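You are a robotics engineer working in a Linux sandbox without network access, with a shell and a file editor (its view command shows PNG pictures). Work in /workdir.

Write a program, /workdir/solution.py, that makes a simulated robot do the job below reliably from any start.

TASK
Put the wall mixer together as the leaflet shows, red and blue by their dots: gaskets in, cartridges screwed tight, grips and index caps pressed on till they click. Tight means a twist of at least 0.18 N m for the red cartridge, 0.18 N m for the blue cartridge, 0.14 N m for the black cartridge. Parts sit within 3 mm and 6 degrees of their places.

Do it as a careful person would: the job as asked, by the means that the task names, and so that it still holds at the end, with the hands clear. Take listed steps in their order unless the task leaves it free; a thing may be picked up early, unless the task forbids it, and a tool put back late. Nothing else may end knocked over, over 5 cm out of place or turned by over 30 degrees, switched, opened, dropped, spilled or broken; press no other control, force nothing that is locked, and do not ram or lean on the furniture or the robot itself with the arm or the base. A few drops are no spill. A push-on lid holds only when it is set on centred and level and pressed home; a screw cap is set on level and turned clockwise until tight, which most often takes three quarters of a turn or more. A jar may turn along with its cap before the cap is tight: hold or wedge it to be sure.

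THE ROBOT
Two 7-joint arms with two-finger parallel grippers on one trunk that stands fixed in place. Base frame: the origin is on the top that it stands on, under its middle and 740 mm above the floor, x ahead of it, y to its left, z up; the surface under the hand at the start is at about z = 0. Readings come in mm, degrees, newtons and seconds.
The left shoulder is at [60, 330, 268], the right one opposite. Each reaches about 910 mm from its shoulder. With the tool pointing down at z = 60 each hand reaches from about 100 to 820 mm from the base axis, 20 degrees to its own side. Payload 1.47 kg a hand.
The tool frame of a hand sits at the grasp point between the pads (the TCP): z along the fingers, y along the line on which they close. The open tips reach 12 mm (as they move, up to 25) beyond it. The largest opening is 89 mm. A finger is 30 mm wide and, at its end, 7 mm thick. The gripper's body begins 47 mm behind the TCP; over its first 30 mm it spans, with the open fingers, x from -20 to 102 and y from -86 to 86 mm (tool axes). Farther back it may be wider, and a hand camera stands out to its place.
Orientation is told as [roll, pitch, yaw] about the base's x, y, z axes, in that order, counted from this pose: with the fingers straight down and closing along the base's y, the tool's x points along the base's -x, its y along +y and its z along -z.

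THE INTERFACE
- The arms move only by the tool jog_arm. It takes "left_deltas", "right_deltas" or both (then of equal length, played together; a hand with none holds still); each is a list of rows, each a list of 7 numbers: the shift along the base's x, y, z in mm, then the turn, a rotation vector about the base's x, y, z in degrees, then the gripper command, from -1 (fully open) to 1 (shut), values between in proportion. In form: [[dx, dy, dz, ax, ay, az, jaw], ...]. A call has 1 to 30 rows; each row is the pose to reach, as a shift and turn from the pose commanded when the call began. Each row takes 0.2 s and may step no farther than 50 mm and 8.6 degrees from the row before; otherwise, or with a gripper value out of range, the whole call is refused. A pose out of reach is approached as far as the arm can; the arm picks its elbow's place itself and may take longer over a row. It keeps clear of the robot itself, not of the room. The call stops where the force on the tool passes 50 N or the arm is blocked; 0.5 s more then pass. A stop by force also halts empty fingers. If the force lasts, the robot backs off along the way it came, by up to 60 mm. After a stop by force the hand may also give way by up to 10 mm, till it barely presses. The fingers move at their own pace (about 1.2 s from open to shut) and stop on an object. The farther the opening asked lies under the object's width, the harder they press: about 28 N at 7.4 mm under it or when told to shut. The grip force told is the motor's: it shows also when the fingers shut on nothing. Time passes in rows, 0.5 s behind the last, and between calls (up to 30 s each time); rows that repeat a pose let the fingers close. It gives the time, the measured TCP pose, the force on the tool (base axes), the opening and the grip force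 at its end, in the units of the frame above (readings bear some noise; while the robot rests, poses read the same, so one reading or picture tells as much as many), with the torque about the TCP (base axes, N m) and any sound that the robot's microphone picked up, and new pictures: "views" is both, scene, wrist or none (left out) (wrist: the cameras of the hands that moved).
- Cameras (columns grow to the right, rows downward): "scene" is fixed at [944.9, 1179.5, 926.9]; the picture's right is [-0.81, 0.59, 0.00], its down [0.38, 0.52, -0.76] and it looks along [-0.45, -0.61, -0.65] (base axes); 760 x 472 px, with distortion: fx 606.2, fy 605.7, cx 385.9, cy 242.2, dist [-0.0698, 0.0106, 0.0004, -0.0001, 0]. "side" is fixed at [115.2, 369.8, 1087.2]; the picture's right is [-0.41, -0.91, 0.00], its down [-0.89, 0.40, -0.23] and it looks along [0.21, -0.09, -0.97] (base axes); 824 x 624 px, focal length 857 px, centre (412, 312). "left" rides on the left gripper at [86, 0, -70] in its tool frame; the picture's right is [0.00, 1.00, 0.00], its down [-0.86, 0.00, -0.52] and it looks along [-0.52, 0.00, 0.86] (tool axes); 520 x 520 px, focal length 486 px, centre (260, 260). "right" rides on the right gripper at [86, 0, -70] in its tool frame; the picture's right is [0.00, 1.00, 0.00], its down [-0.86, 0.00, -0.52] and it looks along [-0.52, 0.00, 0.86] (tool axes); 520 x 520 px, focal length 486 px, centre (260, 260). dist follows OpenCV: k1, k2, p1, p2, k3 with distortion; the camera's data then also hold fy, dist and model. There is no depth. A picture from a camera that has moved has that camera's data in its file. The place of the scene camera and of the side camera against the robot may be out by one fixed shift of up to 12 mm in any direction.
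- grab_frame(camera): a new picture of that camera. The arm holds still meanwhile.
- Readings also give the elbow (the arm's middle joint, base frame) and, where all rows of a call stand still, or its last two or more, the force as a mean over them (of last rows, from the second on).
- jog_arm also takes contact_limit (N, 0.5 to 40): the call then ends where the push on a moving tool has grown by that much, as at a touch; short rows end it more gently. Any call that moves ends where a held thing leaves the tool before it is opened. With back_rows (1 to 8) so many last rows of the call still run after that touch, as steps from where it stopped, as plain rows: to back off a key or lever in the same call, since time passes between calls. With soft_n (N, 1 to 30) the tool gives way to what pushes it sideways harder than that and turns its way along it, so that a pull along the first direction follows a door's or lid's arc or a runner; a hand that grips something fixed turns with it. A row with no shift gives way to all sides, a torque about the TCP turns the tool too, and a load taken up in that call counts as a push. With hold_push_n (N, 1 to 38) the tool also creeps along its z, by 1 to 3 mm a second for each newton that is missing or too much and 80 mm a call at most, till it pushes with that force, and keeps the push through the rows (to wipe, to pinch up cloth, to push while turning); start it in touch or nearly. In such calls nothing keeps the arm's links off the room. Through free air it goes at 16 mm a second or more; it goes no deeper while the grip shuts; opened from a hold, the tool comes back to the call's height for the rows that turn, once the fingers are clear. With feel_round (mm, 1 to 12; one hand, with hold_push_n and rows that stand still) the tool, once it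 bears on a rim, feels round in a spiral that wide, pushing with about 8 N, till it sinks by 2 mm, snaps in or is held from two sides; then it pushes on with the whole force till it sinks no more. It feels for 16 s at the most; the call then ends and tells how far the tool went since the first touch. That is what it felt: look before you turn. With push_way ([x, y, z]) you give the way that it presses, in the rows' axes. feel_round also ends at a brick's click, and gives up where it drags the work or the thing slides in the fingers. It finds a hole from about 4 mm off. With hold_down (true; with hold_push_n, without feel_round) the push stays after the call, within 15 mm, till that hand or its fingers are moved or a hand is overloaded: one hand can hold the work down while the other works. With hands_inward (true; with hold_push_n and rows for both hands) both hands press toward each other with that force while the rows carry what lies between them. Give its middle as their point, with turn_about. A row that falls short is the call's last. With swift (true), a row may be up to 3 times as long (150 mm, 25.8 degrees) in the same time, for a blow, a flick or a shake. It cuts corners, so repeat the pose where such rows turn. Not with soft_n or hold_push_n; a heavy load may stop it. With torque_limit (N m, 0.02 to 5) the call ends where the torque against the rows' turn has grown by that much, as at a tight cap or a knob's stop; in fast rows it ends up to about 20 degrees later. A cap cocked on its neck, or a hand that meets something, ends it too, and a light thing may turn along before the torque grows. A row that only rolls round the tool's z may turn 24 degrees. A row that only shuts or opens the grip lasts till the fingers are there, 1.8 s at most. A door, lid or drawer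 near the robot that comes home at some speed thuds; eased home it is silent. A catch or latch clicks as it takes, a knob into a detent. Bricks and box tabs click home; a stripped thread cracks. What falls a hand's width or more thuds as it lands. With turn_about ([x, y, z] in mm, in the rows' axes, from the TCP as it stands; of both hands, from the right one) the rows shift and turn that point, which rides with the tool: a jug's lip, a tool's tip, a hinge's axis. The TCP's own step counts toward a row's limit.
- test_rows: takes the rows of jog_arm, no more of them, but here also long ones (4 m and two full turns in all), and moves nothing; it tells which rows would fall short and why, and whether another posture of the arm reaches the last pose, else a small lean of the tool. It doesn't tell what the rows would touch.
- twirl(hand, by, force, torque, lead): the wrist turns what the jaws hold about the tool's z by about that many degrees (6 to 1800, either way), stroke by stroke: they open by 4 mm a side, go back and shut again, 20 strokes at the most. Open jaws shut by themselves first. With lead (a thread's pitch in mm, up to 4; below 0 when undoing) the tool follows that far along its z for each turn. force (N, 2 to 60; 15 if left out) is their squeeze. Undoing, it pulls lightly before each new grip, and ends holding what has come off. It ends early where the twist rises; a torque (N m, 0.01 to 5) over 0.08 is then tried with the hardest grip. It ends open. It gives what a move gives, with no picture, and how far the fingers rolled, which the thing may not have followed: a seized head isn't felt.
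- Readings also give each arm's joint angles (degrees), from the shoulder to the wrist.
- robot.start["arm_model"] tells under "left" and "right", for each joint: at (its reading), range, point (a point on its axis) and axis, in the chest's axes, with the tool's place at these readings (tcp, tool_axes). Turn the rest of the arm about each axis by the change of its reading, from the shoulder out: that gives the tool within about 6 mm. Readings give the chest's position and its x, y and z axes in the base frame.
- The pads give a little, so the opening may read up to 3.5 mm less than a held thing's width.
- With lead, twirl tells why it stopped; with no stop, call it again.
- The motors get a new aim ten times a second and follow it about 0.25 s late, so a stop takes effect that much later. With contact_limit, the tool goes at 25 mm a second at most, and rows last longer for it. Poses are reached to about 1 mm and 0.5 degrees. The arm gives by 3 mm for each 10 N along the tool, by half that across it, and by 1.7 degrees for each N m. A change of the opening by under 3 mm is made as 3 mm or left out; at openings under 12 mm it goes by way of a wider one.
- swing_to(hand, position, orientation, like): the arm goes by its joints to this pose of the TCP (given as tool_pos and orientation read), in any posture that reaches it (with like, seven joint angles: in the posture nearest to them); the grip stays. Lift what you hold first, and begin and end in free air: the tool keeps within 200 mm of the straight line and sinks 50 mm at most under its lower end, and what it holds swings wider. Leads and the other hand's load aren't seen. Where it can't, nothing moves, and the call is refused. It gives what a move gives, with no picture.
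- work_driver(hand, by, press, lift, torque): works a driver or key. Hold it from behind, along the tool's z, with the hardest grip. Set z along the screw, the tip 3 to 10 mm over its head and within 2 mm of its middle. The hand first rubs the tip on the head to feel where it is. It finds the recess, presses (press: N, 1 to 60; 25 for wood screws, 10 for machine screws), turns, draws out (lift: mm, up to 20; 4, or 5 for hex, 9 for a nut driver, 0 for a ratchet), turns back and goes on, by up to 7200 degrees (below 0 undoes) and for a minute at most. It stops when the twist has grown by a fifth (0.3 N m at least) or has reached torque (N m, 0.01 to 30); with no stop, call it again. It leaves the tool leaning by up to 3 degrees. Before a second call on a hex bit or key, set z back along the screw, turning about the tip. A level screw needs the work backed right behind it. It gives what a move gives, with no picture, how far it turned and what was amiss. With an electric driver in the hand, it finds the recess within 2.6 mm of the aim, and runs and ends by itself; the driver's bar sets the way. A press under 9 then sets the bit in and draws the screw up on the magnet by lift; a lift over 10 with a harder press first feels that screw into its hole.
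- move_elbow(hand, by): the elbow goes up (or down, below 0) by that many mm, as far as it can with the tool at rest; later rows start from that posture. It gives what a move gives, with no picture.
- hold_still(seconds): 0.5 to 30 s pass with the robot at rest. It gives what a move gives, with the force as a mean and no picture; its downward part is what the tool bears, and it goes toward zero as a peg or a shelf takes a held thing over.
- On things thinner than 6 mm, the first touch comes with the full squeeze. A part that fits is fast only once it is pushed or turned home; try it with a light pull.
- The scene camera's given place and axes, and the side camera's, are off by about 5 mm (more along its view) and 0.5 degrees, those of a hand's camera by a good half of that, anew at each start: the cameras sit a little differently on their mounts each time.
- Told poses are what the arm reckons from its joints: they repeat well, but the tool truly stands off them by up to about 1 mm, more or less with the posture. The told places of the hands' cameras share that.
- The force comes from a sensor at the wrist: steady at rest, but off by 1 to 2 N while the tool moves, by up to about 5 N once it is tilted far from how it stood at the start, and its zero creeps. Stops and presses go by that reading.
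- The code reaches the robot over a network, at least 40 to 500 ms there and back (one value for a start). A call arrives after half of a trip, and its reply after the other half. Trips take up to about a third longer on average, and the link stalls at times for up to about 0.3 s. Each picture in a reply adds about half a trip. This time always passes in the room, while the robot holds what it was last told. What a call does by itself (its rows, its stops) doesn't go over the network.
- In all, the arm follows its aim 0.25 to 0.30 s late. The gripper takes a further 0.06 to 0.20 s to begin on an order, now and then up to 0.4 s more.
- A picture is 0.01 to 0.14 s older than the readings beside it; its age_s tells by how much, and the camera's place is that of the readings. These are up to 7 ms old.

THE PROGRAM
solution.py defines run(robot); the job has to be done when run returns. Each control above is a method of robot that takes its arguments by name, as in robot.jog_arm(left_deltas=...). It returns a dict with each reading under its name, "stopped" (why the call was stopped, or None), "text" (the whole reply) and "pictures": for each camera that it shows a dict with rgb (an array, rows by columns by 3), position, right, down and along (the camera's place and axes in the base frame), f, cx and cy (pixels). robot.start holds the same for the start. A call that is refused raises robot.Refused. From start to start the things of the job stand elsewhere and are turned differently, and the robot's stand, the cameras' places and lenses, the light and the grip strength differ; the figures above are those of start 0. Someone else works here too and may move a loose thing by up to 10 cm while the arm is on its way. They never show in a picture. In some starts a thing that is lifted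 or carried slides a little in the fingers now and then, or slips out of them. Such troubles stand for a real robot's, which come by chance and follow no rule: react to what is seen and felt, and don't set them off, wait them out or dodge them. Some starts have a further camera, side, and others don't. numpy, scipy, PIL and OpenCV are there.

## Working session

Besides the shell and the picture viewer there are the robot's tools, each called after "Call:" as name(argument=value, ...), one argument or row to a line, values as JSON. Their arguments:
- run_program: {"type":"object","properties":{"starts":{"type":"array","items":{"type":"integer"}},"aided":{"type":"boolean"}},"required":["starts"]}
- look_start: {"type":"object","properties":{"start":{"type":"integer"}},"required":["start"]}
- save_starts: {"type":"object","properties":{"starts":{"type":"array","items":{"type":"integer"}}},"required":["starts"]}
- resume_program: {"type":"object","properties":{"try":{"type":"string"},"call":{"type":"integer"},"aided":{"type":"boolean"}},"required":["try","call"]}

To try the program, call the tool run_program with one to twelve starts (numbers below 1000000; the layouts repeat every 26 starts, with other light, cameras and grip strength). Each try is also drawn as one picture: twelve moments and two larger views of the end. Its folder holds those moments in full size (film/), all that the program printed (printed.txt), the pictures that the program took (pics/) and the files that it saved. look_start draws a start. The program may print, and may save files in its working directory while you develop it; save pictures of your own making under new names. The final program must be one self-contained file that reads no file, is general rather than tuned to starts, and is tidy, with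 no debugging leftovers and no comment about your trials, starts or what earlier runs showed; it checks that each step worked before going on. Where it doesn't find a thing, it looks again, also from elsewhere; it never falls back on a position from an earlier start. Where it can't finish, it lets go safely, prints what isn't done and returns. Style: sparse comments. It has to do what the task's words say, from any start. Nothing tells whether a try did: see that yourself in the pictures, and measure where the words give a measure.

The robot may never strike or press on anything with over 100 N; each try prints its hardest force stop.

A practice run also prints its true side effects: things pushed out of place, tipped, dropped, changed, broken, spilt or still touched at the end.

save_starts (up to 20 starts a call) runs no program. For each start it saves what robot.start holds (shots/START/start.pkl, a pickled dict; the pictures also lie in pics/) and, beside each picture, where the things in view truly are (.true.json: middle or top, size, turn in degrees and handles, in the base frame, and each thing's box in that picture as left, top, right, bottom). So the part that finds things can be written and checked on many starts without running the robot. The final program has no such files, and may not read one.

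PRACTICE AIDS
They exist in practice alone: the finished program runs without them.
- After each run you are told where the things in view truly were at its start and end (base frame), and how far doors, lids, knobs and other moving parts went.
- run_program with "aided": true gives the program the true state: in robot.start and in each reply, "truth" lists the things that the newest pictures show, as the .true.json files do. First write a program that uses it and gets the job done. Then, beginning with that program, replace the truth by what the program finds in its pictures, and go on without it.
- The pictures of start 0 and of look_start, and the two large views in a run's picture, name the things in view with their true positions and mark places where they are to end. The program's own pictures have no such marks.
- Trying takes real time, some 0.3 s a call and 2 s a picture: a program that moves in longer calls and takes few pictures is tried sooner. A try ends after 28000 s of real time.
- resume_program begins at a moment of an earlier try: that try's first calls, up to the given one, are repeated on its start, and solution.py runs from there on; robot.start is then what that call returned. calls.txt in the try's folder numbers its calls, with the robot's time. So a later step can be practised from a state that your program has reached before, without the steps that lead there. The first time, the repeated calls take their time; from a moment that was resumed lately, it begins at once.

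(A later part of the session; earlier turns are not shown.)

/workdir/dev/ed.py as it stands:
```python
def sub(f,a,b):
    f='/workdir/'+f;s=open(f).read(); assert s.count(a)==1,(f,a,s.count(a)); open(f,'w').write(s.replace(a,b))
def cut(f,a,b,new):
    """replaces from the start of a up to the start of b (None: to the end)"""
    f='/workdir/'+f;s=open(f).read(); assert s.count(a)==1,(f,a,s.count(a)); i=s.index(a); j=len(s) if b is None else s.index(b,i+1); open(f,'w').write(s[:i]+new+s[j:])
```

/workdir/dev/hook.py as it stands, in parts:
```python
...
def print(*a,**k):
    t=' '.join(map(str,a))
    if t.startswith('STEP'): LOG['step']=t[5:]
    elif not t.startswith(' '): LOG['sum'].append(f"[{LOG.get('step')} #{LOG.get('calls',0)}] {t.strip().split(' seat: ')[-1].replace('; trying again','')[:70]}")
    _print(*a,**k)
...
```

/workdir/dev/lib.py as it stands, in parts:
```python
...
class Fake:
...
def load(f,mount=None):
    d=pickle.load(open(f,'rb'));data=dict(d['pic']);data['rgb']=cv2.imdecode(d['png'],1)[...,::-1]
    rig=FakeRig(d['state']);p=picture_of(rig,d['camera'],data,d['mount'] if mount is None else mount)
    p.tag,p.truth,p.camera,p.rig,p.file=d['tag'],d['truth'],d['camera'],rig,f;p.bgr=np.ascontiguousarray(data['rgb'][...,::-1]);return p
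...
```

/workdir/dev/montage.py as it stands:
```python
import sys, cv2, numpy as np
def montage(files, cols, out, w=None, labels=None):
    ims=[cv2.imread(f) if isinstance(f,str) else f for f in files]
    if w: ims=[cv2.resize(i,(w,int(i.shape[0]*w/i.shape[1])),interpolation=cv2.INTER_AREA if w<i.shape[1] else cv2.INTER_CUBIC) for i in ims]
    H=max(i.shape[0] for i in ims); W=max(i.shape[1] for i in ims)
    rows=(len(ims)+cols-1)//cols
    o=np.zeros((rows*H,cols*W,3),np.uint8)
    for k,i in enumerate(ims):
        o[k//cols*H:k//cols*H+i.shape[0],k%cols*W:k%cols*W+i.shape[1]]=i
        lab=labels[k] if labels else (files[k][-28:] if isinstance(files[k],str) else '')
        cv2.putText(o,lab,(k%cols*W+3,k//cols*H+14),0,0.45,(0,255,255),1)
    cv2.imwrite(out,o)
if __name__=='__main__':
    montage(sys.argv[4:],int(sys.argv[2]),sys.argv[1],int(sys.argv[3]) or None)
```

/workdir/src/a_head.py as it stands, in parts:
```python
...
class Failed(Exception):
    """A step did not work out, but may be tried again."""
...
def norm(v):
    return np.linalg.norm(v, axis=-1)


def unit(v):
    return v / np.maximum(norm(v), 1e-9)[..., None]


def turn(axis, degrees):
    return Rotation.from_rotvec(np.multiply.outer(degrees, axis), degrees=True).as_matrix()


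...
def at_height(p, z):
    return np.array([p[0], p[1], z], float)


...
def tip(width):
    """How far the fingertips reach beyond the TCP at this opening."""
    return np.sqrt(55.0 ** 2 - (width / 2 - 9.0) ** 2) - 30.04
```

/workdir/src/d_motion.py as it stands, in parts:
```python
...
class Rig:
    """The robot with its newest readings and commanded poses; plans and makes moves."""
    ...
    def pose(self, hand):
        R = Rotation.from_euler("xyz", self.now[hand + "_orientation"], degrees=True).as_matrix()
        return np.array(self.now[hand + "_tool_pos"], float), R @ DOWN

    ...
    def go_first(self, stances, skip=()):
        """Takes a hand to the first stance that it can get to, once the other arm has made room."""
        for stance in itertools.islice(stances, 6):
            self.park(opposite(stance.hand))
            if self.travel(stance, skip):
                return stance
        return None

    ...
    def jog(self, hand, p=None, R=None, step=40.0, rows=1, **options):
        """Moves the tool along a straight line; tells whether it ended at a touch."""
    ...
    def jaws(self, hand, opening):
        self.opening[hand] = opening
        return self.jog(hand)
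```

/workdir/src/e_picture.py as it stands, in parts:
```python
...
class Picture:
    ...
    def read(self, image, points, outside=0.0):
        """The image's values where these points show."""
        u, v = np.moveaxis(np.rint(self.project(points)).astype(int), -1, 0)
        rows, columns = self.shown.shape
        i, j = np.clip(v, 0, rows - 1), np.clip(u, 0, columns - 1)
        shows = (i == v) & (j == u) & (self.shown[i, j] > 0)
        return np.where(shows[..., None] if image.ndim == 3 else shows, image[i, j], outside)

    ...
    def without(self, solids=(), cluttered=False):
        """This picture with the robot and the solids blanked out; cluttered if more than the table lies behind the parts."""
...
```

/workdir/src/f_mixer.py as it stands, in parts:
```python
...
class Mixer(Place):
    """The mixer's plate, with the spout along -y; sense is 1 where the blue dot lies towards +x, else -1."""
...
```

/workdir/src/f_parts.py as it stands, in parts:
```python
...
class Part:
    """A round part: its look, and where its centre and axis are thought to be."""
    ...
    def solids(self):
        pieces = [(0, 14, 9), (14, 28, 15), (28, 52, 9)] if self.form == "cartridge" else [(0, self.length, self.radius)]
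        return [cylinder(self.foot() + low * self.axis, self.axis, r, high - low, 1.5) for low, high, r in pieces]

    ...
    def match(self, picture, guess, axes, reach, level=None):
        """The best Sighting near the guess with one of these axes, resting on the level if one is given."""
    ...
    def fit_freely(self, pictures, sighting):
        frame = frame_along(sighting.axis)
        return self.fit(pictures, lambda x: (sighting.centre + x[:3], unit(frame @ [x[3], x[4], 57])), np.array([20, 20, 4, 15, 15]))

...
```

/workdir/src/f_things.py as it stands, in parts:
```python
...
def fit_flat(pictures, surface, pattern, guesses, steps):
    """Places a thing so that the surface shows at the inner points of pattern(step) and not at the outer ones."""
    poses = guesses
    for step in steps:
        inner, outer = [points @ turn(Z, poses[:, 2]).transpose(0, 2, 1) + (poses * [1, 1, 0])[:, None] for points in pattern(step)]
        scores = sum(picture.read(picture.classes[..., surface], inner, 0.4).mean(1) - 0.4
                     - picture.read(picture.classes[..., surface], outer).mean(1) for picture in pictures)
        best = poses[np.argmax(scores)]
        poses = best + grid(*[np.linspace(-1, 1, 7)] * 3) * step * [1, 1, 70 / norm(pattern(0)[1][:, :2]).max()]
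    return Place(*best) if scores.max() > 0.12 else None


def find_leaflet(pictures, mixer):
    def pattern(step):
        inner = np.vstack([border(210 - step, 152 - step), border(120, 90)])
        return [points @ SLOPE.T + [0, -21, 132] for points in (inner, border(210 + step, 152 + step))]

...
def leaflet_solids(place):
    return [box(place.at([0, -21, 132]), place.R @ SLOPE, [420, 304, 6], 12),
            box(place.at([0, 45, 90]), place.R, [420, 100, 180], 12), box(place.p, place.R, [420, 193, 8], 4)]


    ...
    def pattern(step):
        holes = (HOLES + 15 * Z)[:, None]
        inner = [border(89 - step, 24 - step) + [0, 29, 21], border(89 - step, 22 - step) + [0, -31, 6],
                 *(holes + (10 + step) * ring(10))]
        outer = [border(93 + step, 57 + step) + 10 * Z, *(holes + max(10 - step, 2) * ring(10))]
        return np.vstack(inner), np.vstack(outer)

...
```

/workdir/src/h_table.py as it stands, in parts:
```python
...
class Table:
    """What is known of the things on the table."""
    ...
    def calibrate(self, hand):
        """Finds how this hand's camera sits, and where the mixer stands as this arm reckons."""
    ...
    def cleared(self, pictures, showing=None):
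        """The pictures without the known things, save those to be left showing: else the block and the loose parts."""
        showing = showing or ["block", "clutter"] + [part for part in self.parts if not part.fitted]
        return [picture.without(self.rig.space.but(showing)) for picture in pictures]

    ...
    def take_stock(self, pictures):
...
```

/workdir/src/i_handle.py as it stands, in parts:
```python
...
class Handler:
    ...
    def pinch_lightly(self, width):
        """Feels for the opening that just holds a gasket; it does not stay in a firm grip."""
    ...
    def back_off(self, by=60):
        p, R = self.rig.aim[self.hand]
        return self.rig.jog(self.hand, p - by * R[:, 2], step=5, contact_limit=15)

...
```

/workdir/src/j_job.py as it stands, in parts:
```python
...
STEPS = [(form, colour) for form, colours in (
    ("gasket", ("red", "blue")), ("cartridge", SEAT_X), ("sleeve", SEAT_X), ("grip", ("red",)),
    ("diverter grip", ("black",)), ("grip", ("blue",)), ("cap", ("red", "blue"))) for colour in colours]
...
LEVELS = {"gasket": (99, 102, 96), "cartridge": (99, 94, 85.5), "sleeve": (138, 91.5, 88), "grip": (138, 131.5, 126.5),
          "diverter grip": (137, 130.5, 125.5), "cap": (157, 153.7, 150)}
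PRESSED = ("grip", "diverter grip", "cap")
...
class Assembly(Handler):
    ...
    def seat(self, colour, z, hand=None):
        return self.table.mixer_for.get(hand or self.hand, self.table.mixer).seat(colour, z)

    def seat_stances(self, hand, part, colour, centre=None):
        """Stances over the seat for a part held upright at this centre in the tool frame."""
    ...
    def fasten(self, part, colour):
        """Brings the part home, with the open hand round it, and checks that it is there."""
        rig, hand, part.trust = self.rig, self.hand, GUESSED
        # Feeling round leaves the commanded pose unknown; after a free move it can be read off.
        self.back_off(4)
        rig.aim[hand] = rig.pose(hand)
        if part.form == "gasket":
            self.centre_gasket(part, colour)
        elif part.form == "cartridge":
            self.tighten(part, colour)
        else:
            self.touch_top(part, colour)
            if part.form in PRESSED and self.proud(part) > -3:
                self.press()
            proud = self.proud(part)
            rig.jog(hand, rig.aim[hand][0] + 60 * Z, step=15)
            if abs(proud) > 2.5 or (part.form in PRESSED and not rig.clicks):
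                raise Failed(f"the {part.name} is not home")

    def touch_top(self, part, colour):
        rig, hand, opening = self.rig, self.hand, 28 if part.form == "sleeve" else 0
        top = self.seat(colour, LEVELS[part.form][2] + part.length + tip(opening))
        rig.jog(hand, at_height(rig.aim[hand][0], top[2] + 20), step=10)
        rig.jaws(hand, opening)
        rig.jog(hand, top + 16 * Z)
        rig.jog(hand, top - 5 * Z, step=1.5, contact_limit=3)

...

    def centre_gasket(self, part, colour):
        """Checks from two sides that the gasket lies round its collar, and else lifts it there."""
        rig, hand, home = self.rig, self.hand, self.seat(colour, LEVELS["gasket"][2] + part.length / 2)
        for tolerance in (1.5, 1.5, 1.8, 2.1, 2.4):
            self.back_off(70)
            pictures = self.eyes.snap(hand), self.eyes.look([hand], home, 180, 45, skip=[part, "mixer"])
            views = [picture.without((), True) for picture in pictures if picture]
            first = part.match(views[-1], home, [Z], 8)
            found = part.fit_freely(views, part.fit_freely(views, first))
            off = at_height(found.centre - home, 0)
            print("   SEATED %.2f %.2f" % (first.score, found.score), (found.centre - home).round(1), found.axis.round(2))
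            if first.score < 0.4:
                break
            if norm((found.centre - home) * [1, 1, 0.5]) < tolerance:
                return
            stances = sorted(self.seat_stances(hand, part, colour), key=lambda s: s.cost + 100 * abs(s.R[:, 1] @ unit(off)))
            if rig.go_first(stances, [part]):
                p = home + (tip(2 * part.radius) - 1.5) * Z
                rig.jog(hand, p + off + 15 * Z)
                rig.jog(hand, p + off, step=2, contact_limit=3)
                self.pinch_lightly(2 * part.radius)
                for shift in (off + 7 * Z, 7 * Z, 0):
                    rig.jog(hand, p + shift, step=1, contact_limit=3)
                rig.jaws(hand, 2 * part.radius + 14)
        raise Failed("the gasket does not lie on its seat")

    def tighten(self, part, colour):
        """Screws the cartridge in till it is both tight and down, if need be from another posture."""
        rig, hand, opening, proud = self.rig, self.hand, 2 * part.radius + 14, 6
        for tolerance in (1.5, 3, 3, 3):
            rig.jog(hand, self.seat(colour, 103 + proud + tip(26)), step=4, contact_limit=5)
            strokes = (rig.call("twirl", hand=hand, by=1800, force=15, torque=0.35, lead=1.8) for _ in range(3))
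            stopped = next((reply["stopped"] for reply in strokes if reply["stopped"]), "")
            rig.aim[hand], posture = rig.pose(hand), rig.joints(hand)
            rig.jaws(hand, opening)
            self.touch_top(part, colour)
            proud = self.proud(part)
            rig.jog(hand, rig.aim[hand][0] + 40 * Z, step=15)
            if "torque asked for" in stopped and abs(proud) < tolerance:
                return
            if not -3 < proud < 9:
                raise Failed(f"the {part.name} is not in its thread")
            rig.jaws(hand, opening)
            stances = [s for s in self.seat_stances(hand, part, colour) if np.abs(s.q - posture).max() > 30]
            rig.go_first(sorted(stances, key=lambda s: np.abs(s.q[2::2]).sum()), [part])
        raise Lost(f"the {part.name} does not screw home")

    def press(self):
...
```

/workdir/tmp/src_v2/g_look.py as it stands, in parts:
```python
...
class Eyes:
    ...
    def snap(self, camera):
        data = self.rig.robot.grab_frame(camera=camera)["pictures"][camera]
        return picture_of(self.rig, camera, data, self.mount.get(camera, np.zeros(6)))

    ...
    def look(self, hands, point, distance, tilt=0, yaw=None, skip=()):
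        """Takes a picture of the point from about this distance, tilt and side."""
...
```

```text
truly, at the start (base frame, mm): fibre gasket middle [447.0, 530.0, 20.0], turned -110.0 degrees; chrome sleeve middle [277.0, 276.0, 16.0], turned 30.0 degrees; fibre gasket middle [423.0, 464.0, 20.0], turned -110.0 degrees; chrome sleeve middle [216.0, 395.0, 16.0], turned 17.0 degrees; chrome sleeve middle [105.0, 159.0, 16.0], turned 164.0 degrees; red cartridge middle [531.0, 329.0, 13.0], turned -26.0 degrees; red banded grip middle [190.0, 8.0, 15.0], turned 29.0 degrees; red index cap middle [669.0, 613.0, 5.0], turned -153.0 degrees; blue cartridge middle [714.0, 515.0, 13.0], turned -112.0 degrees; blue banded grip middle [263.0, 72.0, 15.0], turned -151.0 degrees; blue index cap middle [710.0, 423.0, 5.0], turned -149.0 degrees; black cartridge middle [649.0, 365.0, 13.0], turned -122.0 degrees; black diverter grip middle [190.0, 136.0, 14.0], turned 46.0 degrees; wall mixer leaflet middle [532.0, 12.0, 133.0], turned -133.0 degrees; cartridge block middle [459.0, 488.0, 11.0], turned -110.0 degrees
truly, at the end (base frame, mm): fibre gasket middle [444.0, 302.0, 98.0], turned -154.0 degrees; chrome sleeve middle [334.0, 192.0, 104.0], turned 5.0 degrees; fibre gasket middle [334.0, 192.0, 98.0], turned -124.0 degrees; chrome sleeve middle [388.0, 247.0, 104.0], turned -91.0 degrees; chrome sleeve middle [445.0, 302.0, 104.0], turned 164.0 degrees; red cartridge middle [444.0, 303.0, 112.0], turned 72.0 degrees; red banded grip middle [444.0, 303.0, 142.0], turned 74.0 degrees; red index cap middle [444.0, 303.0, 156.0], turned 118.0 degrees; blue cartridge middle [334.0, 192.0, 112.0], turned -34.0 degrees; blue banded grip middle [334.0, 192.0, 142.0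], turned -136.0 degrees; blue index cap middle [334.0, 192.0, 156.0], turned 105.0 degrees; black cartridge middle [389.0, 247.0, 111.0], turned 47.0 degrees; black diverter grip middle [389.0, 247.0, 140.0], turned 106.0 degrees
                                                                                                                                                                                                                                                                                                                                                                                                                                                                                                                                                                                                                                                                                                                                                                                                                                                                                                                                                                                                                                                                                                                                                                                                                                                                                                                                                                                                                                                                                                                                                                                                                                                                                                                                                                                                                                                                                                                                                                                                                                                                                                                                                                                                                                                         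                                                                                                                                                                                            
SUMMARY t=1347 cpu=112 [cartridge blue 1 #231] the part slipped out of the fingers | [sleeve blue 0 #331] the part slipped out of the fingers

start 2627: the program ran to its end; ended at 1249 s after 487 calls; force stops 0; side effects: none; picture: runs/051_start2627/film.png
truly, at the start (base frame, mm): fibre gasket middle [212.0, -53.0, 20.0], turned -90.0 degrees; chrome sleeve middle [156.0, -327.0, 16.0], turned 150.0 degrees; fibre gasket middle [212.0, -123.0, 20.0], turned -90.0 degrees; chrome sleeve middle [68.0, -541.0, 16.0], turned 136.0 degrees; chrome sleeve middle [157.0, -530.0, 16.0], turned -60.0 degrees; red cartridge middle [287.0, -194.0, 15.0], turned 93.0 degrees; red banded grip middle [368.0, -763.0, 15.0], turned 140.0 degrees; red index cap middle [131.0, -5.0, 5.0], turned -22.0 degrees; blue cartridge middle [447.0, -158.0, 13.0], turned 11.0 degrees; blue banded grip middle [370.0, -511.0, 15.0], turned 31.0 degrees; blue index cap middle [374.0, -20.0, 5.0], turned -100.0 degrees; black cartridge middle [353.0, -94.0, 13.0], turned -37.0 degrees; black diverter grip middle [249.0, -609.0, 14.0], turned 8.0 degrees; wall mixer leaflet middle [570.0, -426.0, 133.0], turned -84.0 degrees; cartridge block middle [238.0, -88.0, 11.0], turned -90.0 degrees; pipe elbow middle [640.0, 210.0, 24.0], turned 120.0 degrees
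truly, at the end (base frame, mm): fibre gasket middle [299.0, -272.0, 98.0], turned -105.0 degrees; chrome sleeve middle [300.0, -350.0, 104.0], turned 167.0 degrees; fibre gasket middle [299.0, -428.0, 98.0], turned -105.0 degrees; chrome sleeve middle [300.0, -428.0, 104.0], turned 121.0 degrees; chrome sleeve middle [300.0, -272.0, 104.0], turned -46.0 degrees; red cartridge middle [300.0, -272.0, 112.0], turned -108.0 degrees; red banded grip middle [300.0, -272.0, 142.0], turned -145.0 degrees; red index cap middle [300.0, -272.0, 156.0], turned -55.0 degrees; blue cartridge middle [300.0, -428.0, 112.0], turned 26.0 degrees; blue banded grip middle [300.0, -428.0, 142.0], turned 16.0 degrees; blue index cap middle [300.0, -428.0, 156.0], turned 156.0 degrees; black cartridge middle [300.0, -350.0, 111.0], turned 76.0 degrees; black diverter grip middle [300.0, -350.0, 140.0], turned 52.0 degrees
                                                                                                                                                                                                                                                                                                                                                                                                                                                                                                                                                                                                                                                                                                                                                                                                                                                                                                                                                                                                                                                                                                                                                                                                                                                                                                                                                                                                                                                                                                                                           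                                                                                                                                                                                                                                                                                                                                                                                                                                                                                                                                                                                                                                                                                                                                                                                                                                             
SUMMARY t=1249 cpu=106 [sleeve black 0 #277] unconfirmed sleeve | [sleeve black 1 #292] unconfirmed sleeve | [sleeve black 3 #317] unconfirmed sleeve | [sleeve blue 0 #348] the fingers missed the sleeve

start 2629: the program ran to its end; ended at 1110 s after 422 calls; force stops 0; side effects: none; picture: runs/051_start2629/film.png
truly, at the start (base frame, mm): fibre gasket middle [161.0, -99.0, 20.0], turned -122.0 degrees; chrome sleeve middle [111.0, -449.0, 16.0], turned 90.0 degrees; fibre gasket middle [123.0, -158.0, 20.0], turned -122.0 degrees; chrome sleeve middle [82.0, -520.0, 16.0], turned -151.0 degrees; chrome sleeve middle [186.0, -437.0, 16.0], turned -68.0 degrees; red cartridge middle [338.0, -187.0, 13.0], turned -129.0 degrees; red banded grip middle [268.0, -743.0, 15.0], turned 104.0 degrees; red index cap middle [314.0, 30.0, 5.0], turned -88.0 degrees; blue cartridge middle [353.0, -78.0, 13.0], turned 54.0 degrees; blue banded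 grip middle [339.0, -555.0, 15.0], turned -45.0 degrees; blue index cap middle [352.0, -20.0, 5.0], turned 123.0 degrees; black cartridge middle [188.0, -158.0, 32.0], turned -88.0 degrees; black diverter grip middle [193.0, -636.0, 14.0], turned 94.0 degrees; cartridge block middle [164.0, -143.0, 11.0], turned -122.0 degrees; wall mixer leaflet middle [517.0, -392.0, 133.0], turned -92.0 degrees
truly, at the end (base frame, mm): fibre gasket middle [300.0, -428.0, 98.0], turned -138.0 degrees; chrome sleeve middle [300.0, -350.0, 104.0], turned 90.0 degrees; chrome sleeve middle [300.0, -428.0, 104.0], turned -106.0 degrees; chrome sleeve middle [299.0, -272.0, 104.0], turned -37.0 degrees; red cartridge middle [300.0, -272.0, 112.0], turned -63.0 degrees; red banded grip middle [300.0, -272.0, 142.0], turned -151.0 degrees; red index cap middle [300.0, -272.0, 156.0], turned -89.0 degrees; blue cartridge middle [300.0, -428.0, 112.0], turned 103.0 degrees; blue banded grip middle [300.0, -428.0, 142.0], turned 0.0 degrees; blue index cap middle [300.0, -428.0, 156.0], turned 18.0 degrees; black cartridge middle [300.0, -350.0, 111.0], turned -90.0 degrees; black diverter grip middle [300.0, -350.0, 140.0], turned 124.0 degrees
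                                                                                                                                                                                                                                                                                                                                                                                                                                                                                                                                                                                                                                                                                                                                                                                                                                                                                                                                                                                                                                                                                                                                                                                                                                                                                                                                                                                                                                                                                                                                                                                                                                                                                                                                                                                                                                                                                                                                                                                                                                                                                                                                                                                                                                                                                                                                                                                                                                                                                                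                           
SUMMARY t=1110 cpu=67 [sleeve red 0 #229] the fingers missed the sleeve

start 2632: the program ran to its end; ended at 1173 s after 393 calls; force stops 0; side effects: none; picture: runs/051_start2632/film.png
truly, at the start (base frame, mm): fibre gasket middle [173.0, -103.0, 20.0], turned -123.0 degrees; chrome sleeve middle [111.0, -462.0, 16.0], turned 18.0 degrees; fibre gasket middle [135.0, -162.0, 20.0], turned -123.0 degrees; chrome sleeve middle [389.0, -689.0, 16.0], turned 138.0 degrees; chrome sleeve middle [160.0, -601.0, 16.0], turned 71.0 degrees; red cartridge middle [378.0, -203.0, 13.0], turned -104.0 degrees; red banded grip middle [250.0, -747.0, 15.0], turned -145.0 degrees; red index cap middle [311.0, 2.0, 5.0], turned -146.0 degrees; blue cartridge middle [441.0, 0.0, 13.0], turned 149.0 degrees; blue banded grip middle [318.0, -573.0, 15.0], turned -16.0 degrees; blue index cap middle [181.0, 46.0, 5.0], turned -117.0 degrees; black cartridge middle [334.0, -98.0, 13.0], turned -72.0 degrees; black diverter grip middle [197.0, -497.0, 14.0], turned -19.0 degrees; cartridge block middle [176.0, -147.0, 11.0], turned -123.0 degrees
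truly, at the end (base frame, mm): fibre gasket middle [300.0, -427.0, 98.0], turned -138.0 degrees; chrome sleeve middle [300.0, -428.0, 104.0], turned 92.0 degrees; fibre gasket middle [300.0, -272.0, 98.0], turned -137.0 degrees; chrome sleeve middle [301.0, -272.0, 104.0], turned 153.0 degrees; chrome sleeve middle [301.0, -350.0, 104.0], turned 101.0 degrees; red cartridge middle [300.0, -272.0, 112.0], turned 57.0 degrees; red banded grip middle [300.0, -272.0, 142.0], turned -70.0 degrees; red index cap middle [300.0, -272.0, 156.0], turned -146.0 degrees; blue cartridge middle [300.0, -428.0, 112.0], turned 178.0 degrees; blue banded grip middle [300.0, -428.0, 142.0], turned -16.0 degrees; blue index cap middle [300.0, -428.0, 156.0], turned -146.0 degrees; black cartridge middle [300.0, -350.0, 111.0], turned 46.0 degrees; black diverter grip middle [300.0, -350.0, 140.0], turned -17.0 degrees
                                                                                                                                                                                                                                                                                                                                                                                                                                                                                                                                                                                                                                                                                                                                                                                                                                                                                                                                                                                                                                                                                                                                                                                                                                                                                                                                                                                                                                                                                                                                          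                                                                                                                                                                                                                                                                                                                                                                                                                                                                                                                                                                                                                                                                                                                                                                                                                                                                                                                                                                                                                                  
SUMMARY t=1173 cpu=64

start 2639: the program ran to its end; ended at 1159 s after 404 calls; force stops 0; side effects: none; picture: runs/051_start2639/film.png
truly, at the start (base frame, mm): fibre gasket middle [99.0, -123.0, 20.0], turned -64.0 degrees; chrome sleeve middle [182.0, -396.0, 16.0], turned 70.0 degrees; fibre gasket middle [130.0, -186.0, 20.0], turned -64.0 degrees; chrome sleeve middle [77.0, -466.0, 16.0], turned 85.0 degrees; chrome sleeve middle [87.0, -651.0, 16.0], turned 49.0 degrees; red cartridge middle [319.0, -172.0, 13.0], turned 37.0 degrees; red banded grip middle [246.0, -706.0, 15.0], turned 108.0 degrees; red index cap middle [249.0, 4.0, 5.0], turned 113.0 degrees; blue cartridge middle [269.0, -83.0, 13.0], turned 113.0 degrees; blue banded grip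 middle [194.0, -582.0, 15.0], turned -141.0 degrees; blue index cap middle [452.0, -19.0, 5.0], turned 13.0 degrees; black cartridge middle [184.0, -67.0, 13.0], turned 85.0 degrees; black diverter grip middle [357.0, -576.0, 14.0], turned 157.0 degrees; cartridge block middle [138.0, -144.0, 11.0], turned -64.0 degrees; wall mixer leaflet middle [533.0, -383.0, 133.0], turned -93.0 degrees
truly, at the end (base frame, mm): fibre gasket middle [300.0, -428.0, 98.0], turned -85.0 degrees; chrome sleeve middle [300.0, -272.0, 104.0], turned 56.0 degrees; chrome sleeve middle [300.0, -350.0, 104.0], turned 160.0 degrees; chrome sleeve middle [300.0, -428.0, 104.0], turned 65.0 degrees; red cartridge middle [300.0, -272.0, 112.0], turned 72.0 degrees; red banded grip middle [300.0, -272.0, 142.0], turned 168.0 degrees; red index cap middle [300.0, -272.0, 156.0], turned 23.0 degrees; blue cartridge middle [300.0, -428.0, 112.0], turned -153.0 degrees; blue banded grip middle [300.0, -428.0, 142.0], turned -111.0 degrees; blue index cap middle [300.0, -428.0, 156.0], turned -2.0 degrees; black diverter grip middle [300.0, -350.0, 140.0], turned -144.0 degrees
                                                                                                                                                                                                                                                                                                                                                                                                                                                                                                                                                                                                                                                                                                                                                                                                                                                                                                                                                                                                                                                                                                                                                                                                                                                                        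                                                                                                                                                                                                                                                                                                                                                                                                                                                                                                                                                                                                                                                                                                                                                                                                                                                                                                                                                                                                                                                                                                                                                                                                                                             
SUMMARY t=1159 cpu=59 [gasket blue 0 #68] the part slipped out of the fingers
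```

```bash
cd /workdir && ls runs/051_start2609 | head -30; tail -3 runs/051_start2609/calls.txt; dmesg 2>/dev/null | tail -5; free -m; dev/show 051_start2604 'STEP gasket red 0' 'STEP cartridge red 0' 190
```

```text
calls.txt
film
film.png
pics
printed.txt
solution.py
x_000.pkl
x_001.pkl
x_002.pkl
x_003.pkl
x_004.pkl
x_005.pkl
x_006.pkl
x_007.pkl
x_008.pkl
x_009.pkl
x_010.pkl
x_011.pkl
x_012.pkl
x_013.pkl
x_014.pkl
x_015.pkl
32 47.1 s grab_frame
33 49.6 s swing_to
34 49.7 s grab_frame
               total        used        free      shared  buff/cache   available
Mem:            3984         392        3212          13         616        3592
Swap:              0           0           0
STEP gasket red 0
#41 80 swing l [312.4,549.2,110.5] [0,0,150] q [-39,-15,-2,154,-1,41,-70]  dq 2 F [0.2,-0.2,0.0] w 88.8 0.0  
#42 82 j l [312.5,549.3,110.4] [0,0,150] F [0.1,-0.3,-0.1] w 45.6 0.1  
put confirm gasket [312.6 549.3  20. ] [0. 0. 1.] moved 0.5 true fibre gasket off [-0.6  0.7  0. ] tilt 0
PLAN left fit pitch,bank [0. 0.] tilt 0.0 held [ 0.   0.  20.5] spare 14 cost -1 red 0 cpu 0.5
#44 85 j l [313.3,549.3,85.6] [0,0,150] F [0.2,0.1,-0.1] w 45.6 0.0 c6 
#45 88 j l [313.0,549.2,40.2] [0,0,150] F [-0.1,-0.1,0.2] w 45.6 0.1 c5 
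#46 90 j l [313.1,549.3,40.4] [0,0,150] F [-0.1,-0.1,0.1] w 31.6 0.0  
#47 91 j l [313.1,549.3,40.4] [0,0,150] F [-0.1,-0.1,0.0] w 36.4 0.1  
#48 92 j l [313.1,549.3,40.3] [0,0,150] F [0.0,-0.2,0.1] w 31.6 0.0  
#49 93 j l [313.1,549.3,40.3] [0,0,150] F [-0.1,-0.3,0.1] w 36.4 0.0  
#50 95 j l [313.1,549.3,40.3] [0,0,150] F [0.0,-0.2,0.0] w 31.6 0.1  
#51 96 j l [313.1,549.3,40.2] [0,0,150] F [-0.1,0.0,0.1] w 36.4 0.2  
#52 97 j l [313.1,549.3,40.2] [0,0,150] F [-0.1,-0.1,0.0] w 31.6 1.6  
#53 98 j l [313.1,549.3,40.2] [0,0,150] F [0.0,-0.2,0.1] w 36.4 0.1  
#54 100 j l [313.1,549.3,40.2] [0,0,150] F [0.0,-0.2,0.1] w 31.6 0.0  
#55 101 j l [312.9,549.2,48.4] [0,0,150] F [0.0,0.1,0.0] w 31.6 0.3 c15 
#56 104 j l [313.0,548.6,101.4] [0,0,150] F [-0.3,-0.1,-0.2] w 31.6 0.6 c15 
#58 110 j l [373.7,302.1,140.7] [0,0,135] F [-0.3,-0.1,0.0] w 31.6 0.6  
#60 112 j l [373.1,302.5,124.8] [0,0,135] F [0.1,0.1,0.2] w 31.6 0.7 c4 
#61 115 j l [373.5,302.6,120.7] [0,0,135] F [-0.5,-0.4,0.5] w 31.6 0.7 c3 ['stopped in row 10 (left hand): the force on the tool changed by as much as was asked']
FOOT 99.5
put let_go gasket [373.7 302.4 101.5] [0. 0. 1.] moved 267.1 
#62 117 j l [373.5,302.6,120.6] [0,0,135] F [0.0,-0.1,0.0] w 45.6 0.1  
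#63 118 j l [373.2,302.4,124.8] [0,0,135] F [-0.1,0.1,-0.1] w 45.6 0.0 c15 
#64 122 j l [373.3,302.5,194.7] [0,0,135] F [-0.1,0.0,0.0] w 45.6 0.1 c15 
#66 125 swing l [383.4,357.1,160.9] [0,45,80] q [-32,-2,4,136,34,80,-145]  dq 3 F [-0.7,-0.6,-0.3] w 45.6 0.1  
SEATED 0.80 0.86 [0.3 0.1 0.8] [-0.01  0.01  1.  ]
put install gasket [373.3 302.5  98. ] [0. 0. 1.] moved 3.5 
STEP gasket blue 0
#68 128 swing l [268.2,495.4,110.4] [0,0,120] q [-38,-31,0,166,0,45,-98]  dq 0 F [0.0,-0.3,-0.1] w 45.6 0.1  
#69 129 j l [268.4,495.2,110.4] [0,0,120] F [-0.3,-0.2,-0.2] w 45.6 0.2  
put confirm gasket [267.8 495.4  20. ] [0. 0. 1.] moved 0.5 true fibre gasket off [0.2 0.6 0. ] tilt 0
PLAN left fit pitch,bank [0. 0.] tilt 0.0 held [ 0.   0.  20.5] spare 14 cost -0 red 0 cpu 0.5
#71 132 j l [268.2,495.3,85.8] [0,0,120] F [-0.1,0.0,0.0] w 45.6 0.2 c6 
#72 135 j l [268.3,495.4,40.7] [0,0,120] F [-0.1,0.0,0.1] w 45.6 0.1 c5 
#73 137 j l [268.3,495.1,40.6] [0,0,120] F [0.0,0.3,0.1] w 31.6 0.5  
#74 138 j l [268.0,494.4,48.9] [0,0,120] F [0.2,-0.2,-0.2] w 31.6 0.9 c15 
#75 141 j l [268.5,495.1,101.0] [0,0,120] F [0.0,-0.1,-0.3] w 31.6 0.9 c15 
#77 144 swing l [277.9,501.0,191.0] [0,0,120] q [-38,-38,0,156,0,62,-98]  dq 1 F [0.1,-0.1,-0.1] w 31.6 0.8  
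#78 146 swing l [262.8,193.1,140.9] [0,0,105] q [4,-47,31,166,26,60,-62]  dq 0 F [0.1,-0.1,-0.2] w 31.6 0.6  
#80 149 j l [263.1,193.4,125.8] [0,0,105] F [-0.2,-0.2,0.0] w 31.6 0.5 c4 
#81 152 j l [262.9,193.3,120.8] [0,0,105] F [0.3,0.0,-0.1] w 32.0 0.6 c3 ['stopped in row 9 (left hand): the force on the tool changed by as much as was asked']
FOOT 99.0
put let_go gasket [263.1 192.7 101. ] [-0.  0.  1.] moved 313.4 
#82 153 j l [262.8,193.3,120.9] [0,0,105] F [0.2,0.3,0.1] w 45.6 0.0  
#83 154 j l [262.7,193.5,124.9] [0,0,105] F [0.1,0.1,-0.2] w 45.6 0.0 c15 
#84 158 j l [262.5,193.4,196.0] [0,0,105] F [0.1,0.0,-0.1] w 45.6 0.0 c15 
#86 162 swing l [290.8,241.0,160.4] [0,45,60] q [-16,-17,6,151,35,81,-147]  dq 0 F [-1.0,-0.7,-0.5] w 45.6 0.0  
SEATED 0.74 0.82 [0.1 1.1 1.5] [-0.04  0.13  0.99]
put install gasket [262.9 192.3  98. ] [0. 0. 1.] moved 3.0 
```

```bash
cd /workdir && dev/show 051_start2604 'STEP cartridge blue 1' 'SUMMARY' 200 | head -50
```

```text
STEP cartridge blue 1
#170 510 swing l [482.7,464.0,202.3] [0,0,60] q [-27,-3,10,125,1,58,-138]  dq 10 F [0.4,0.8,0.3] w 44.0 0.0  
#171 512 swing l [482.1,464.7,111.5] [0,0,60] q [-27,5,9,132,-1,43,-137]  dq 9 F [0.0,0.4,0.4] w 44.0 0.0  
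#172 513 j l [482.1,464.7,111.7] [0,0,60] F [-0.2,0.4,0.3] w 44.0 0.1  
put confirm blue cartridge [482.7 462.6  26. ] [0. 0. 1.] moved 2.2 true blue cartridge off [0.3 0.4 0. ] tilt 0
PLAN left fit pitch,bank [0. 0.] tilt 0.0 held [ 0.   0.  16.1] spare 14 cost -16 red 0 cpu 1.8
#174 516 j l [482.5,462.3,87.1] [0,0,60] F [-0.3,0.3,0.0] w 44.0 0.1 c6 
#175 519 j l [482.5,462.7,41.3] [0,0,60] F [-0.1,0.4,-0.1] w 44.0 0.0 c5 
#176 520 j l [482.5,462.6,41.4] [0,0,60] F [-0.1,0.4,0.4] w 30.0 27.5  
#177 522 j l [482.6,462.2,57.6] [0,0,60] F [-0.2,0.4,-0.6] w 30.0 27.9 c15 
#178 525 j l [483.3,462.2,101.6] [0,0,60] F [-0.3,0.2,-0.6] w 30.0 27.8 c15 
#179 532 j l [262.6,191.7,159.9] [0,0,60] F [-0.2,0.3,-0.4] w 30.0 27.5  
#180 534 j l [262.7,191.6,144.5] [0,0,60] F [-0.2,0.4,-0.2] w 30.0 28.1 c4 
#181 536 j l [262.7,191.9,132.9] [0,0,60] F [-0.4,0.4,0.4] w 30.0 28.1 c3 ['stopped in row 10 (left hand): the force on the tool changed by as much as was asked']
FOOT 91.5
put let_go blue cartridge [262.7 191.9 117.5] [ 0. -0.  1.] moved 360.5 
#182 538 j l [262.7,191.9,132.9] [0,0,60] F [-0.2,0.1,0.0] w 43.6 0.0  
#183 539 j l [262.9,191.9,137.2] [0,0,60] F [-0.2,0.2,0.1] w 43.6 0.1 c15 
#184 540 j l [262.6,191.8,134.0] [0,0,60] F [0.0,0.0,-0.2] w 43.6 0.1 c5 
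#185 589 twirl l [262.9,192.2,131.8] [0,-1,85] q [44,-40,-11,167,-9,53,-53]  F [-0.2,0.1,0.0] w 45.2 0.0 {'by': 1800,'force': 15,'torque': 0.35,'lead': 1.8} ['fingers rolled: 503.0','strokes: 6','stop
#186 590 j l [262.9,192.2,131.8] [0,-1,85] F [-0.3,0.2,0.0] w 45.2 0.1  
#187 592 j l [262.8,192.0,182.7] [0,0,85] F [-0.6,0.4,0.2] w 45.2 0.1  
#188 593 j l [262.7,192.0,182.3] [0,-1,85] F [-0.4,0.3,0.1] w 0.0 22.5  
#189 594 j l [263.1,192.8,177.3] [0,-1,85] F [-0.2,0.5,0.3] w 0.0 22.5  
#190 598 j l [263.3,192.4,165.3] [0,-1,85] F [-0.4,0.4,1.0] w 0.0 22.0 c3 ['stopped in row 11 (left hand): the force on the tool changed by as much as was asked']
TOP 3.6
#191 599 j l [263.0,192.6,204.8] [0,-1,85] F [-0.2,0.2,0.1] w 0.0 22.9  
#192 601 j l [263.2,192.6,204.7] [0,-1,85] F [-0.2,0.3,0.1] w 43.2 0.1  
#193 603 swing l [262.9,191.9,160.7] [0,0,150] q [34,-44,1,164,1,59,4]  dq 1 F [-0.3,0.5,-0.1] w 43.2 0.1  
#194 606 j l [263.2,191.8,131.0] [0,0,150] F [-0.5,0.3,0.4] w 43.2 0.0 c5 
#195 618 twirl l [263.7,191.8,131.1] [0,0,140] q [35,-40,-1,168,-1,52,-5]  F [-0.4,0.4,0.0] w 41.2 0.1 {'by': 1800,'force': 15,'torque': 0.35,'lead': 1.8} ['fingers rolled: 1.0','strokes: 2','stopped:
#196 620 j l [263.7,191.8,131.1] [0,0,140] F [-0.5,0.6,0.2] w 44.0 0.0  
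#197 622 j l [263.2,192.2,182.0] [0,0,140] F [0.0,0.6,0.1] w 44.0 0.0  
#198 624 j l [263.3,192.1,181.9] [0,0,140] F [-0.1,0.4,0.1] w 0.0 18.0  
#199 625 j l [262.3,192.0,177.8] [0,0,140] F [-0.2,0.6,-0.1] w 0.0 17.4  
#200 628 j l [262.7,192.0,165.1] [0,0,140] F [-0.1,0.2,0.3] w 0.0 18.6 c3 ['stopped in row 11 (left hand): the force on the tool changed by as much as was asked']
TOP 3.4
#201 629 j l [262.5,192.5,205.5] [0,0,140] F [-0.2,0.5,-0.3] w 0.0 17.6  
#202 631 j l [262.6,192.4,205.3] [0,0,140] F [-0.2,0.5,-0.1] w 43.6 0.0  
#203 633 swing l [263.6,191.4,160.9] [0,0,180] q [33,-43,1,164,1,59,33]  dq 1 F [-0.2,0.3,0.2] w 43.6 0.0  
#204 636 j l [262.9,191.8,131.0] [0,0,180] F [-0.1,0.3,0.5] w 43.6 0.1 c5 
#205 648 twirl l [263.4,192.2,130.8] [0,0,177] q [33,-40,1,168,1,52,30]  F [-0.2,0.5,0.4] w 44.4 0.0 {'by': 1800,'force': 15,'torque': 0.35,'lead': 1.8} ['fingers rolled: 1.0','strokes: 2','stopped: t
#206 649 j l [263.4,192.2,130.8] [0,0,177] F [-0.2,0.5,0.3] w 44.4 0.1  
#207 651 j l [263.0,192.7,181.8] [0,0,177] F [-0.7,1.0,0.3] w 44.4 0.0  
#208 653 j l [263.1,192.6,182.0] [0,0,177] F [-0.6,0.6,0.1] w 0.0 22.9  
#209 654 j l [263.6,192.2,177.9] [0,0,177] F [-0.3,0.3,0.3] w 0.0 21.9  
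#210 657 j l [262.9,192.3,165.1] [0,0,177] F [-0.5,0.6,0.8] w 0.0 21.4 c3 ['stopped in row 11 (left hand): the force on the tool changed by as much as was asked']
TOP 3.4
#211 659 j l [262.7,192.4,205.4] [0,0,177] F [-0.1,0.4,-0.2] w 0.0 22.7  
#212 661 j l [262.7,192.3,205.2] [0,0,177] F [-0.2,0.4,-0.1] w 44.0 0.1  
```

```bash
cd /workdir && cat > dev/e33.py <<'E'
from lib import *
fs=sorted(glob.glob('/workdir/runs/051_start2609/x_*.pkl'));m=Mixer(*pickle.load(open(fs[12],'rb'))['mixer'])
t=time.time();mount,m,marks=calibrate([load(f) for f in fs[10:]],m,50);print(mount,marks,time.time()-t)
rig=Rig(Fake(9));T=Table(rig,[Part(form, colour if form in ("cartridge", "diverter grip", "cap") else "") for form, colour in STEPS]);T.mixer=m;S=rig.space.solids;S['mixer']=m.solids()
pics=[load(x,mount) for x in fs[2:10]];S['leaflet']=leaflet_solids(find_leaflet(T.cleared(pics),m));T.take_stock(pics);print(time.time()-t,[p.centre is not None for p in T.parts])
import resource;print(resource.getrusage(0).ru_maxrss/1024,'MB')
E
./py dev/e33.py; grep -h -B1 "SEATED.*\] \[" runs/0{43,44,45,49,50,51}_*/printed.txt | grep -v "^--" | paste - - | sed 's/ *pic [0-9]* centre_gasket//; s/fibre gasket//g; s/  */ /g' | python3 -c "
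import sys,re,numpy as np
R=[]
for l in sys.stdin:
    a,b=l.split('SEATED');v=[float(x) for x in re.findall(r'-?\d+\.\d*',b)]
    R.append((np.hypot(v[5],v[6]),np.hypot(v[2],v[3]),v[4],l.strip()))
print(len(R));print(np.percentile([r[:3] for r in R],[0,10,50,90],axis=0).round(2))
for r in sorted(R,key=lambda r:-r[0])[:14]+sorted(R,key=lambda r:-r[2])[:8]: print('%.2f %.1f'%r[:2],r[3])
"
```

```text
[ 2.21 -2.34 -0.37 -0.9   0.02 -0.02] 17 0.7926459312438965
11.969028949737549 [True, True, True, True, True, True, True, True, True, True, True, True, True]
555.52734375 MB
108
[[ 0.    0.   -1.5 ]
 [ 0.03  0.14 -0.03]
 [ 0.06  0.45  0.8 ]
 [ 0.12  1.13  2.1 ]]
0.28 0.9 [ 0.7 1.1 100. ] t7;	 SEATED 0.75 0.77 [0.7 0.5 0.7] [-0.02 0.28 0.96]
0.17 0.4 [-0.2 0. 98. ] t0;	 SEATED 0.77 0.79 [0.4 0. 1.4] [0.17 0.01 0.99]
0.16 0.5 [ 0.1 0.8 98. ] t0;	 SEATED 0.84 0.89 [0.4 0.3 1.3] [-0.09 0.13 0.99]
0.14 0.5 [ 0.5 1. 100. ] t5;	 SEATED 0.81 0.77 [0.3 0.4 2.8] [-0.13 0.05 0.99]
0.14 1.1 [ 0.1 1.7 100. ] t7;	 SEATED 0.74 0.82 [0.1 1.1 1.5] [-0.04 0.13 0.99]
0.14 0.3 [ 0.1 -0.2 98. ] t0;	 SEATED 0.83 0.87 [0.3 0.1 2.1] [0.04 0.13 0.99]
0.13 0.3 [ 0.2 -0.2 98. ] t0;	 SEATED 0.84 0.88 [0.2 0.2 1.8] [0.09 0.1 0.99]
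0.13 0.4 [ 0.2 -0.2 98. ] t0;	 SEATED 0.82 0.89 [0.4 0. 1.7] [0.09 0.09 0.99]
0.13 0.7 [ 0.4 0.6 98. ] t0;	 SEATED 0.83 0.88 [0.2 0.7 2.2] [0.09 0.09 0.99]
0.12 0.6 [ -0.2 0.7 100. ] t6;	 SEATED 0.73 0.85 [ 0.4 -0.5 3.8] [-0.03 0.12 0.99]
0.12 0.3 [-1.1 0.1 98. ] t0;	 SEATED 0.84 0.90 [-0. 0.3 1.4] [0.02 0.12 0.99]
0.12 0.3 [-0.2 -0.3 98. ] t0;	 SEATED 0.75 0.89 [ 0.2 -0.2 2.5] [-0.02 0.12 0.99]
0.12 0.7 [-0.1 0.8 98. ] t0;	 SEATED 0.76 0.89 [0.3 0.6 1.6] [0.01 0.12 0.99]
0.12 0.1 [-0.2 0.9 98. ] t0;	 SEATED 0.78 0.86 [0.1 0.1 2.7] [-0.04 0.11 0.99]
0.12 0.6 [ -0.2 0.7 100. ] t6;	 SEATED 0.73 0.85 [ 0.4 -0.5 3.8] [-0.03 0.12 0.99]
0.10 0.6 [-0. -0.2 98. ] t0;	 SEATED 0.80 0.87 [ 0.5 -0.4 2.8] [-0.02 0.1 0.99]
0.14 0.5 [ 0.5 1. 100. ] t5;	 SEATED 0.81 0.77 [0.3 0.4 2.8] [-0.13 0.05 0.99]
0.12 0.1 [-0.2 0.9 98. ] t0;	 SEATED 0.78 0.86 [0.1 0.1 2.7] [-0.04 0.11 0.99]
0.09 0.4 [ -0.5 -0.8 100. ] t5;	 SEATED 0.75 0.87 [-0.4 -0. 2.7] [0.08 0.04 1. ]
0.11 0.1 [ -0. 0.5 100. ] t6;	 SEATED 0.78 0.86 [ 0.1 -0.1 2.5] [0.06 0.09 0.99]
0.12 0.3 [-0.2 -0.3 98. ] t0;	 SEATED 0.75 0.89 [ 0.2 -0.2 2.5] [-0.02 0.12 0.99]
0.04 3.0 [ -0.1 1.6 100. ] t8;	 SEATED 0.77 0.84 [0. 3. 2.4] [-0.03 -0.03 1. ]
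```

```bash
cd /workdir && cat dev/e23.py; PYTHONPATH=dev python3 - <<'E'
from ed import *
cut('src/f_things.py',"    poses = guesses\n","        best = poses[","""    def score(poses, step):
        inner, outer = [points @ turn(Z, poses[:, 2]).transpose(0, 2, 1) + (poses * [1, 1, 0])[:, None] for points in pattern(step)]
        return sum(picture.read(picture.classes[..., surface], inner, 0.4).mean(1) - 0.4
                   - picture.read(picture.classes[..., surface], outer).mean(1) for picture in pictures)

    poses = guesses
    for step in steps:
        scores = np.concatenate([score(poses[first:first + 1000], step) for first in range(0, len(poses), 1000)])
""")
cut('src/j_job.py','''        else:
            self.touch_top(part, colour)
            if part.form in PRESSED''',"    def centre_gasket(",'''        elif abs(self.feel_top(part, colour)) > 2.5 or (part.form in PRESSED and not rig.clicks):
            raise Failed(f"the {part.name} is not home")

    def feel_top(self, part, colour):
        """Touches the part from above, presses it on if it has to click, and tells how far it stands over its home."""
        rig, hand, opening = self.rig, self.hand, 28 if part.form == "sleeve" else 0
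        top = self.seat(colour, LEVELS[part.form][2] + part.length + tip(opening))
        rig.jog(hand, at_height(rig.aim[hand][0], top[2] + 20), step=10)
        rig.jaws(hand, opening)
        rig.jog(hand, top + 16 * Z)
        rig.jog(hand, top - 5 * Z, step=0.7 if part.form == "gasket" else 1.5, contact_limit=3)
        if part.form in PRESSED and rig.pose(hand)[0][2] > top[2] - 3:
            self.press()
        proud = rig.pose(hand)[0][2] - top[2]
        print("   TOP %.1f" % proud, part.form)
        rig.jog(hand, rig.aim[hand][0] + 50 * Z, step=15)
        return proud

''')
sub('src/j_job.py','''            self.touch_top(part, colour)
            proud = self.proud(part)
            rig.jog(hand, rig.aim[hand][0] + 40 * Z, step=15)
''','''            proud = self.feel_top(part, colour)
''')
cut('src/j_job.py',"    def centre_gasket(","    def tighten(",'''    def centre_gasket(self, part, colour):
        """Checks by sight and touch that the gasket lies flat round its collar, and else lifts it there."""
        rig, hand, home = self.rig, self.hand, self.seat(colour, LEVELS["gasket"][2] + part.length / 2)
        for tolerance in (1.4, 1.4, 1.8, 2.2, 4):
            self.back_off(70)
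            pictures = self.eyes.snap(hand), self.eyes.look([hand], home, 180, 45, skip=[part, "mixer"])
            views = [picture.without((), True) for picture in pictures if picture]
            first = part.match(views[-1], home, [Z], 8)
            if first.score < 0.4:
                break
            off = at_height(part.fit_freely(views, part.fit_freely(views, first)).centre - home, 0)
            print("   SEATED %.2f" % first.score, off.round(1))
            stances = sorted(self.seat_stances(hand, part, colour), key=lambda s: s.cost + 100 * abs(s.R[:, 1] @ unit(off)))
            if not rig.go_first(stances, [part]):
                break
            if norm(off) < max(2, tolerance) and self.feel_top(part, colour) < tolerance:
                return
            p = home + (tip(2 * part.radius) - 1.5) * Z
            rig.jaws(hand, 2 * part.radius + 14)
            rig.jog(hand, p + off + 15 * Z, step=15)
            rig.jog(hand, p + off, step=2, contact_limit=3)
            self.pinch_lightly(2 * part.radius)
            for shift in (off + 7 * Z, 7 * Z, 0):
                rig.jog(hand, p + shift, step=1, contact_limit=3)
            rig.jaws(hand, 2 * part.radius + 14)
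        raise Failed("the gasket does not lie on its seat")

''')
E
./py dev/e33.py
```

```text
def run(robot):
    part=Part("gasket");rig=Rig(robot);rig.now['pictures']=robot.grab_frame(camera='left')['pictures'];T=Table(rig,[part]);LOG['table']=T;LOG['step']='gasket blue 0';h='right';T.hands=[h,'left']
    T.mixer=T.mixer_for[h]=Mixer(291.713,-349.7125,-89.95);rig.space.solids['mixer']=T.mixer.solids()
    T.eyes.mount[h]=np.array([-2.144,1.161,3.218,-0.158,0.023,-0.0255]);rig.space.solids['leaflet']=leaflet_solids(Place(570,-426,-84));rig.space.floor=60
    A=Assembly(T);A.hand=h;R0=rig.aim[h][1];col='blue'
    A.centre_gasket(part,col)
    for off in ([1.2,0,0],[-1.6,0,0],[0,2,0],[2.2,0,0],[-2,-2,0],[0,-1.4,0],[3,0,0],[1.3,1.3,0],[-5,2,0]):
        print('STEP gasket blue',''.join(map(str,off)))
        try:
            rig.jaws(h,46);c=A.seat(col,0);rig.jog(h,c+170*Z,R0);rig.jog(h,c+(96.6+tip(31.6))*Z,step=3,contact_limit=4)
            A.pinch_lightly(31.6);rig.jog(h,c+128*Z,step=2);rig.jog(h,c+128*Z+off);rig.jog(h,c+124.5*Z+off,step=.7,contact_limit=3);rig.jaws(h,46)
            A.centre_gasket(part,col)
        except Failed as e: print(e);break
[ 2.21 -2.34 -0.37 -0.9   0.02 -0.02] 17 0.7893187999725342
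11.476928949356079 [True, True, True, True, True, True, True, True, True, True, True, True, True]
275.91796875 MB
```

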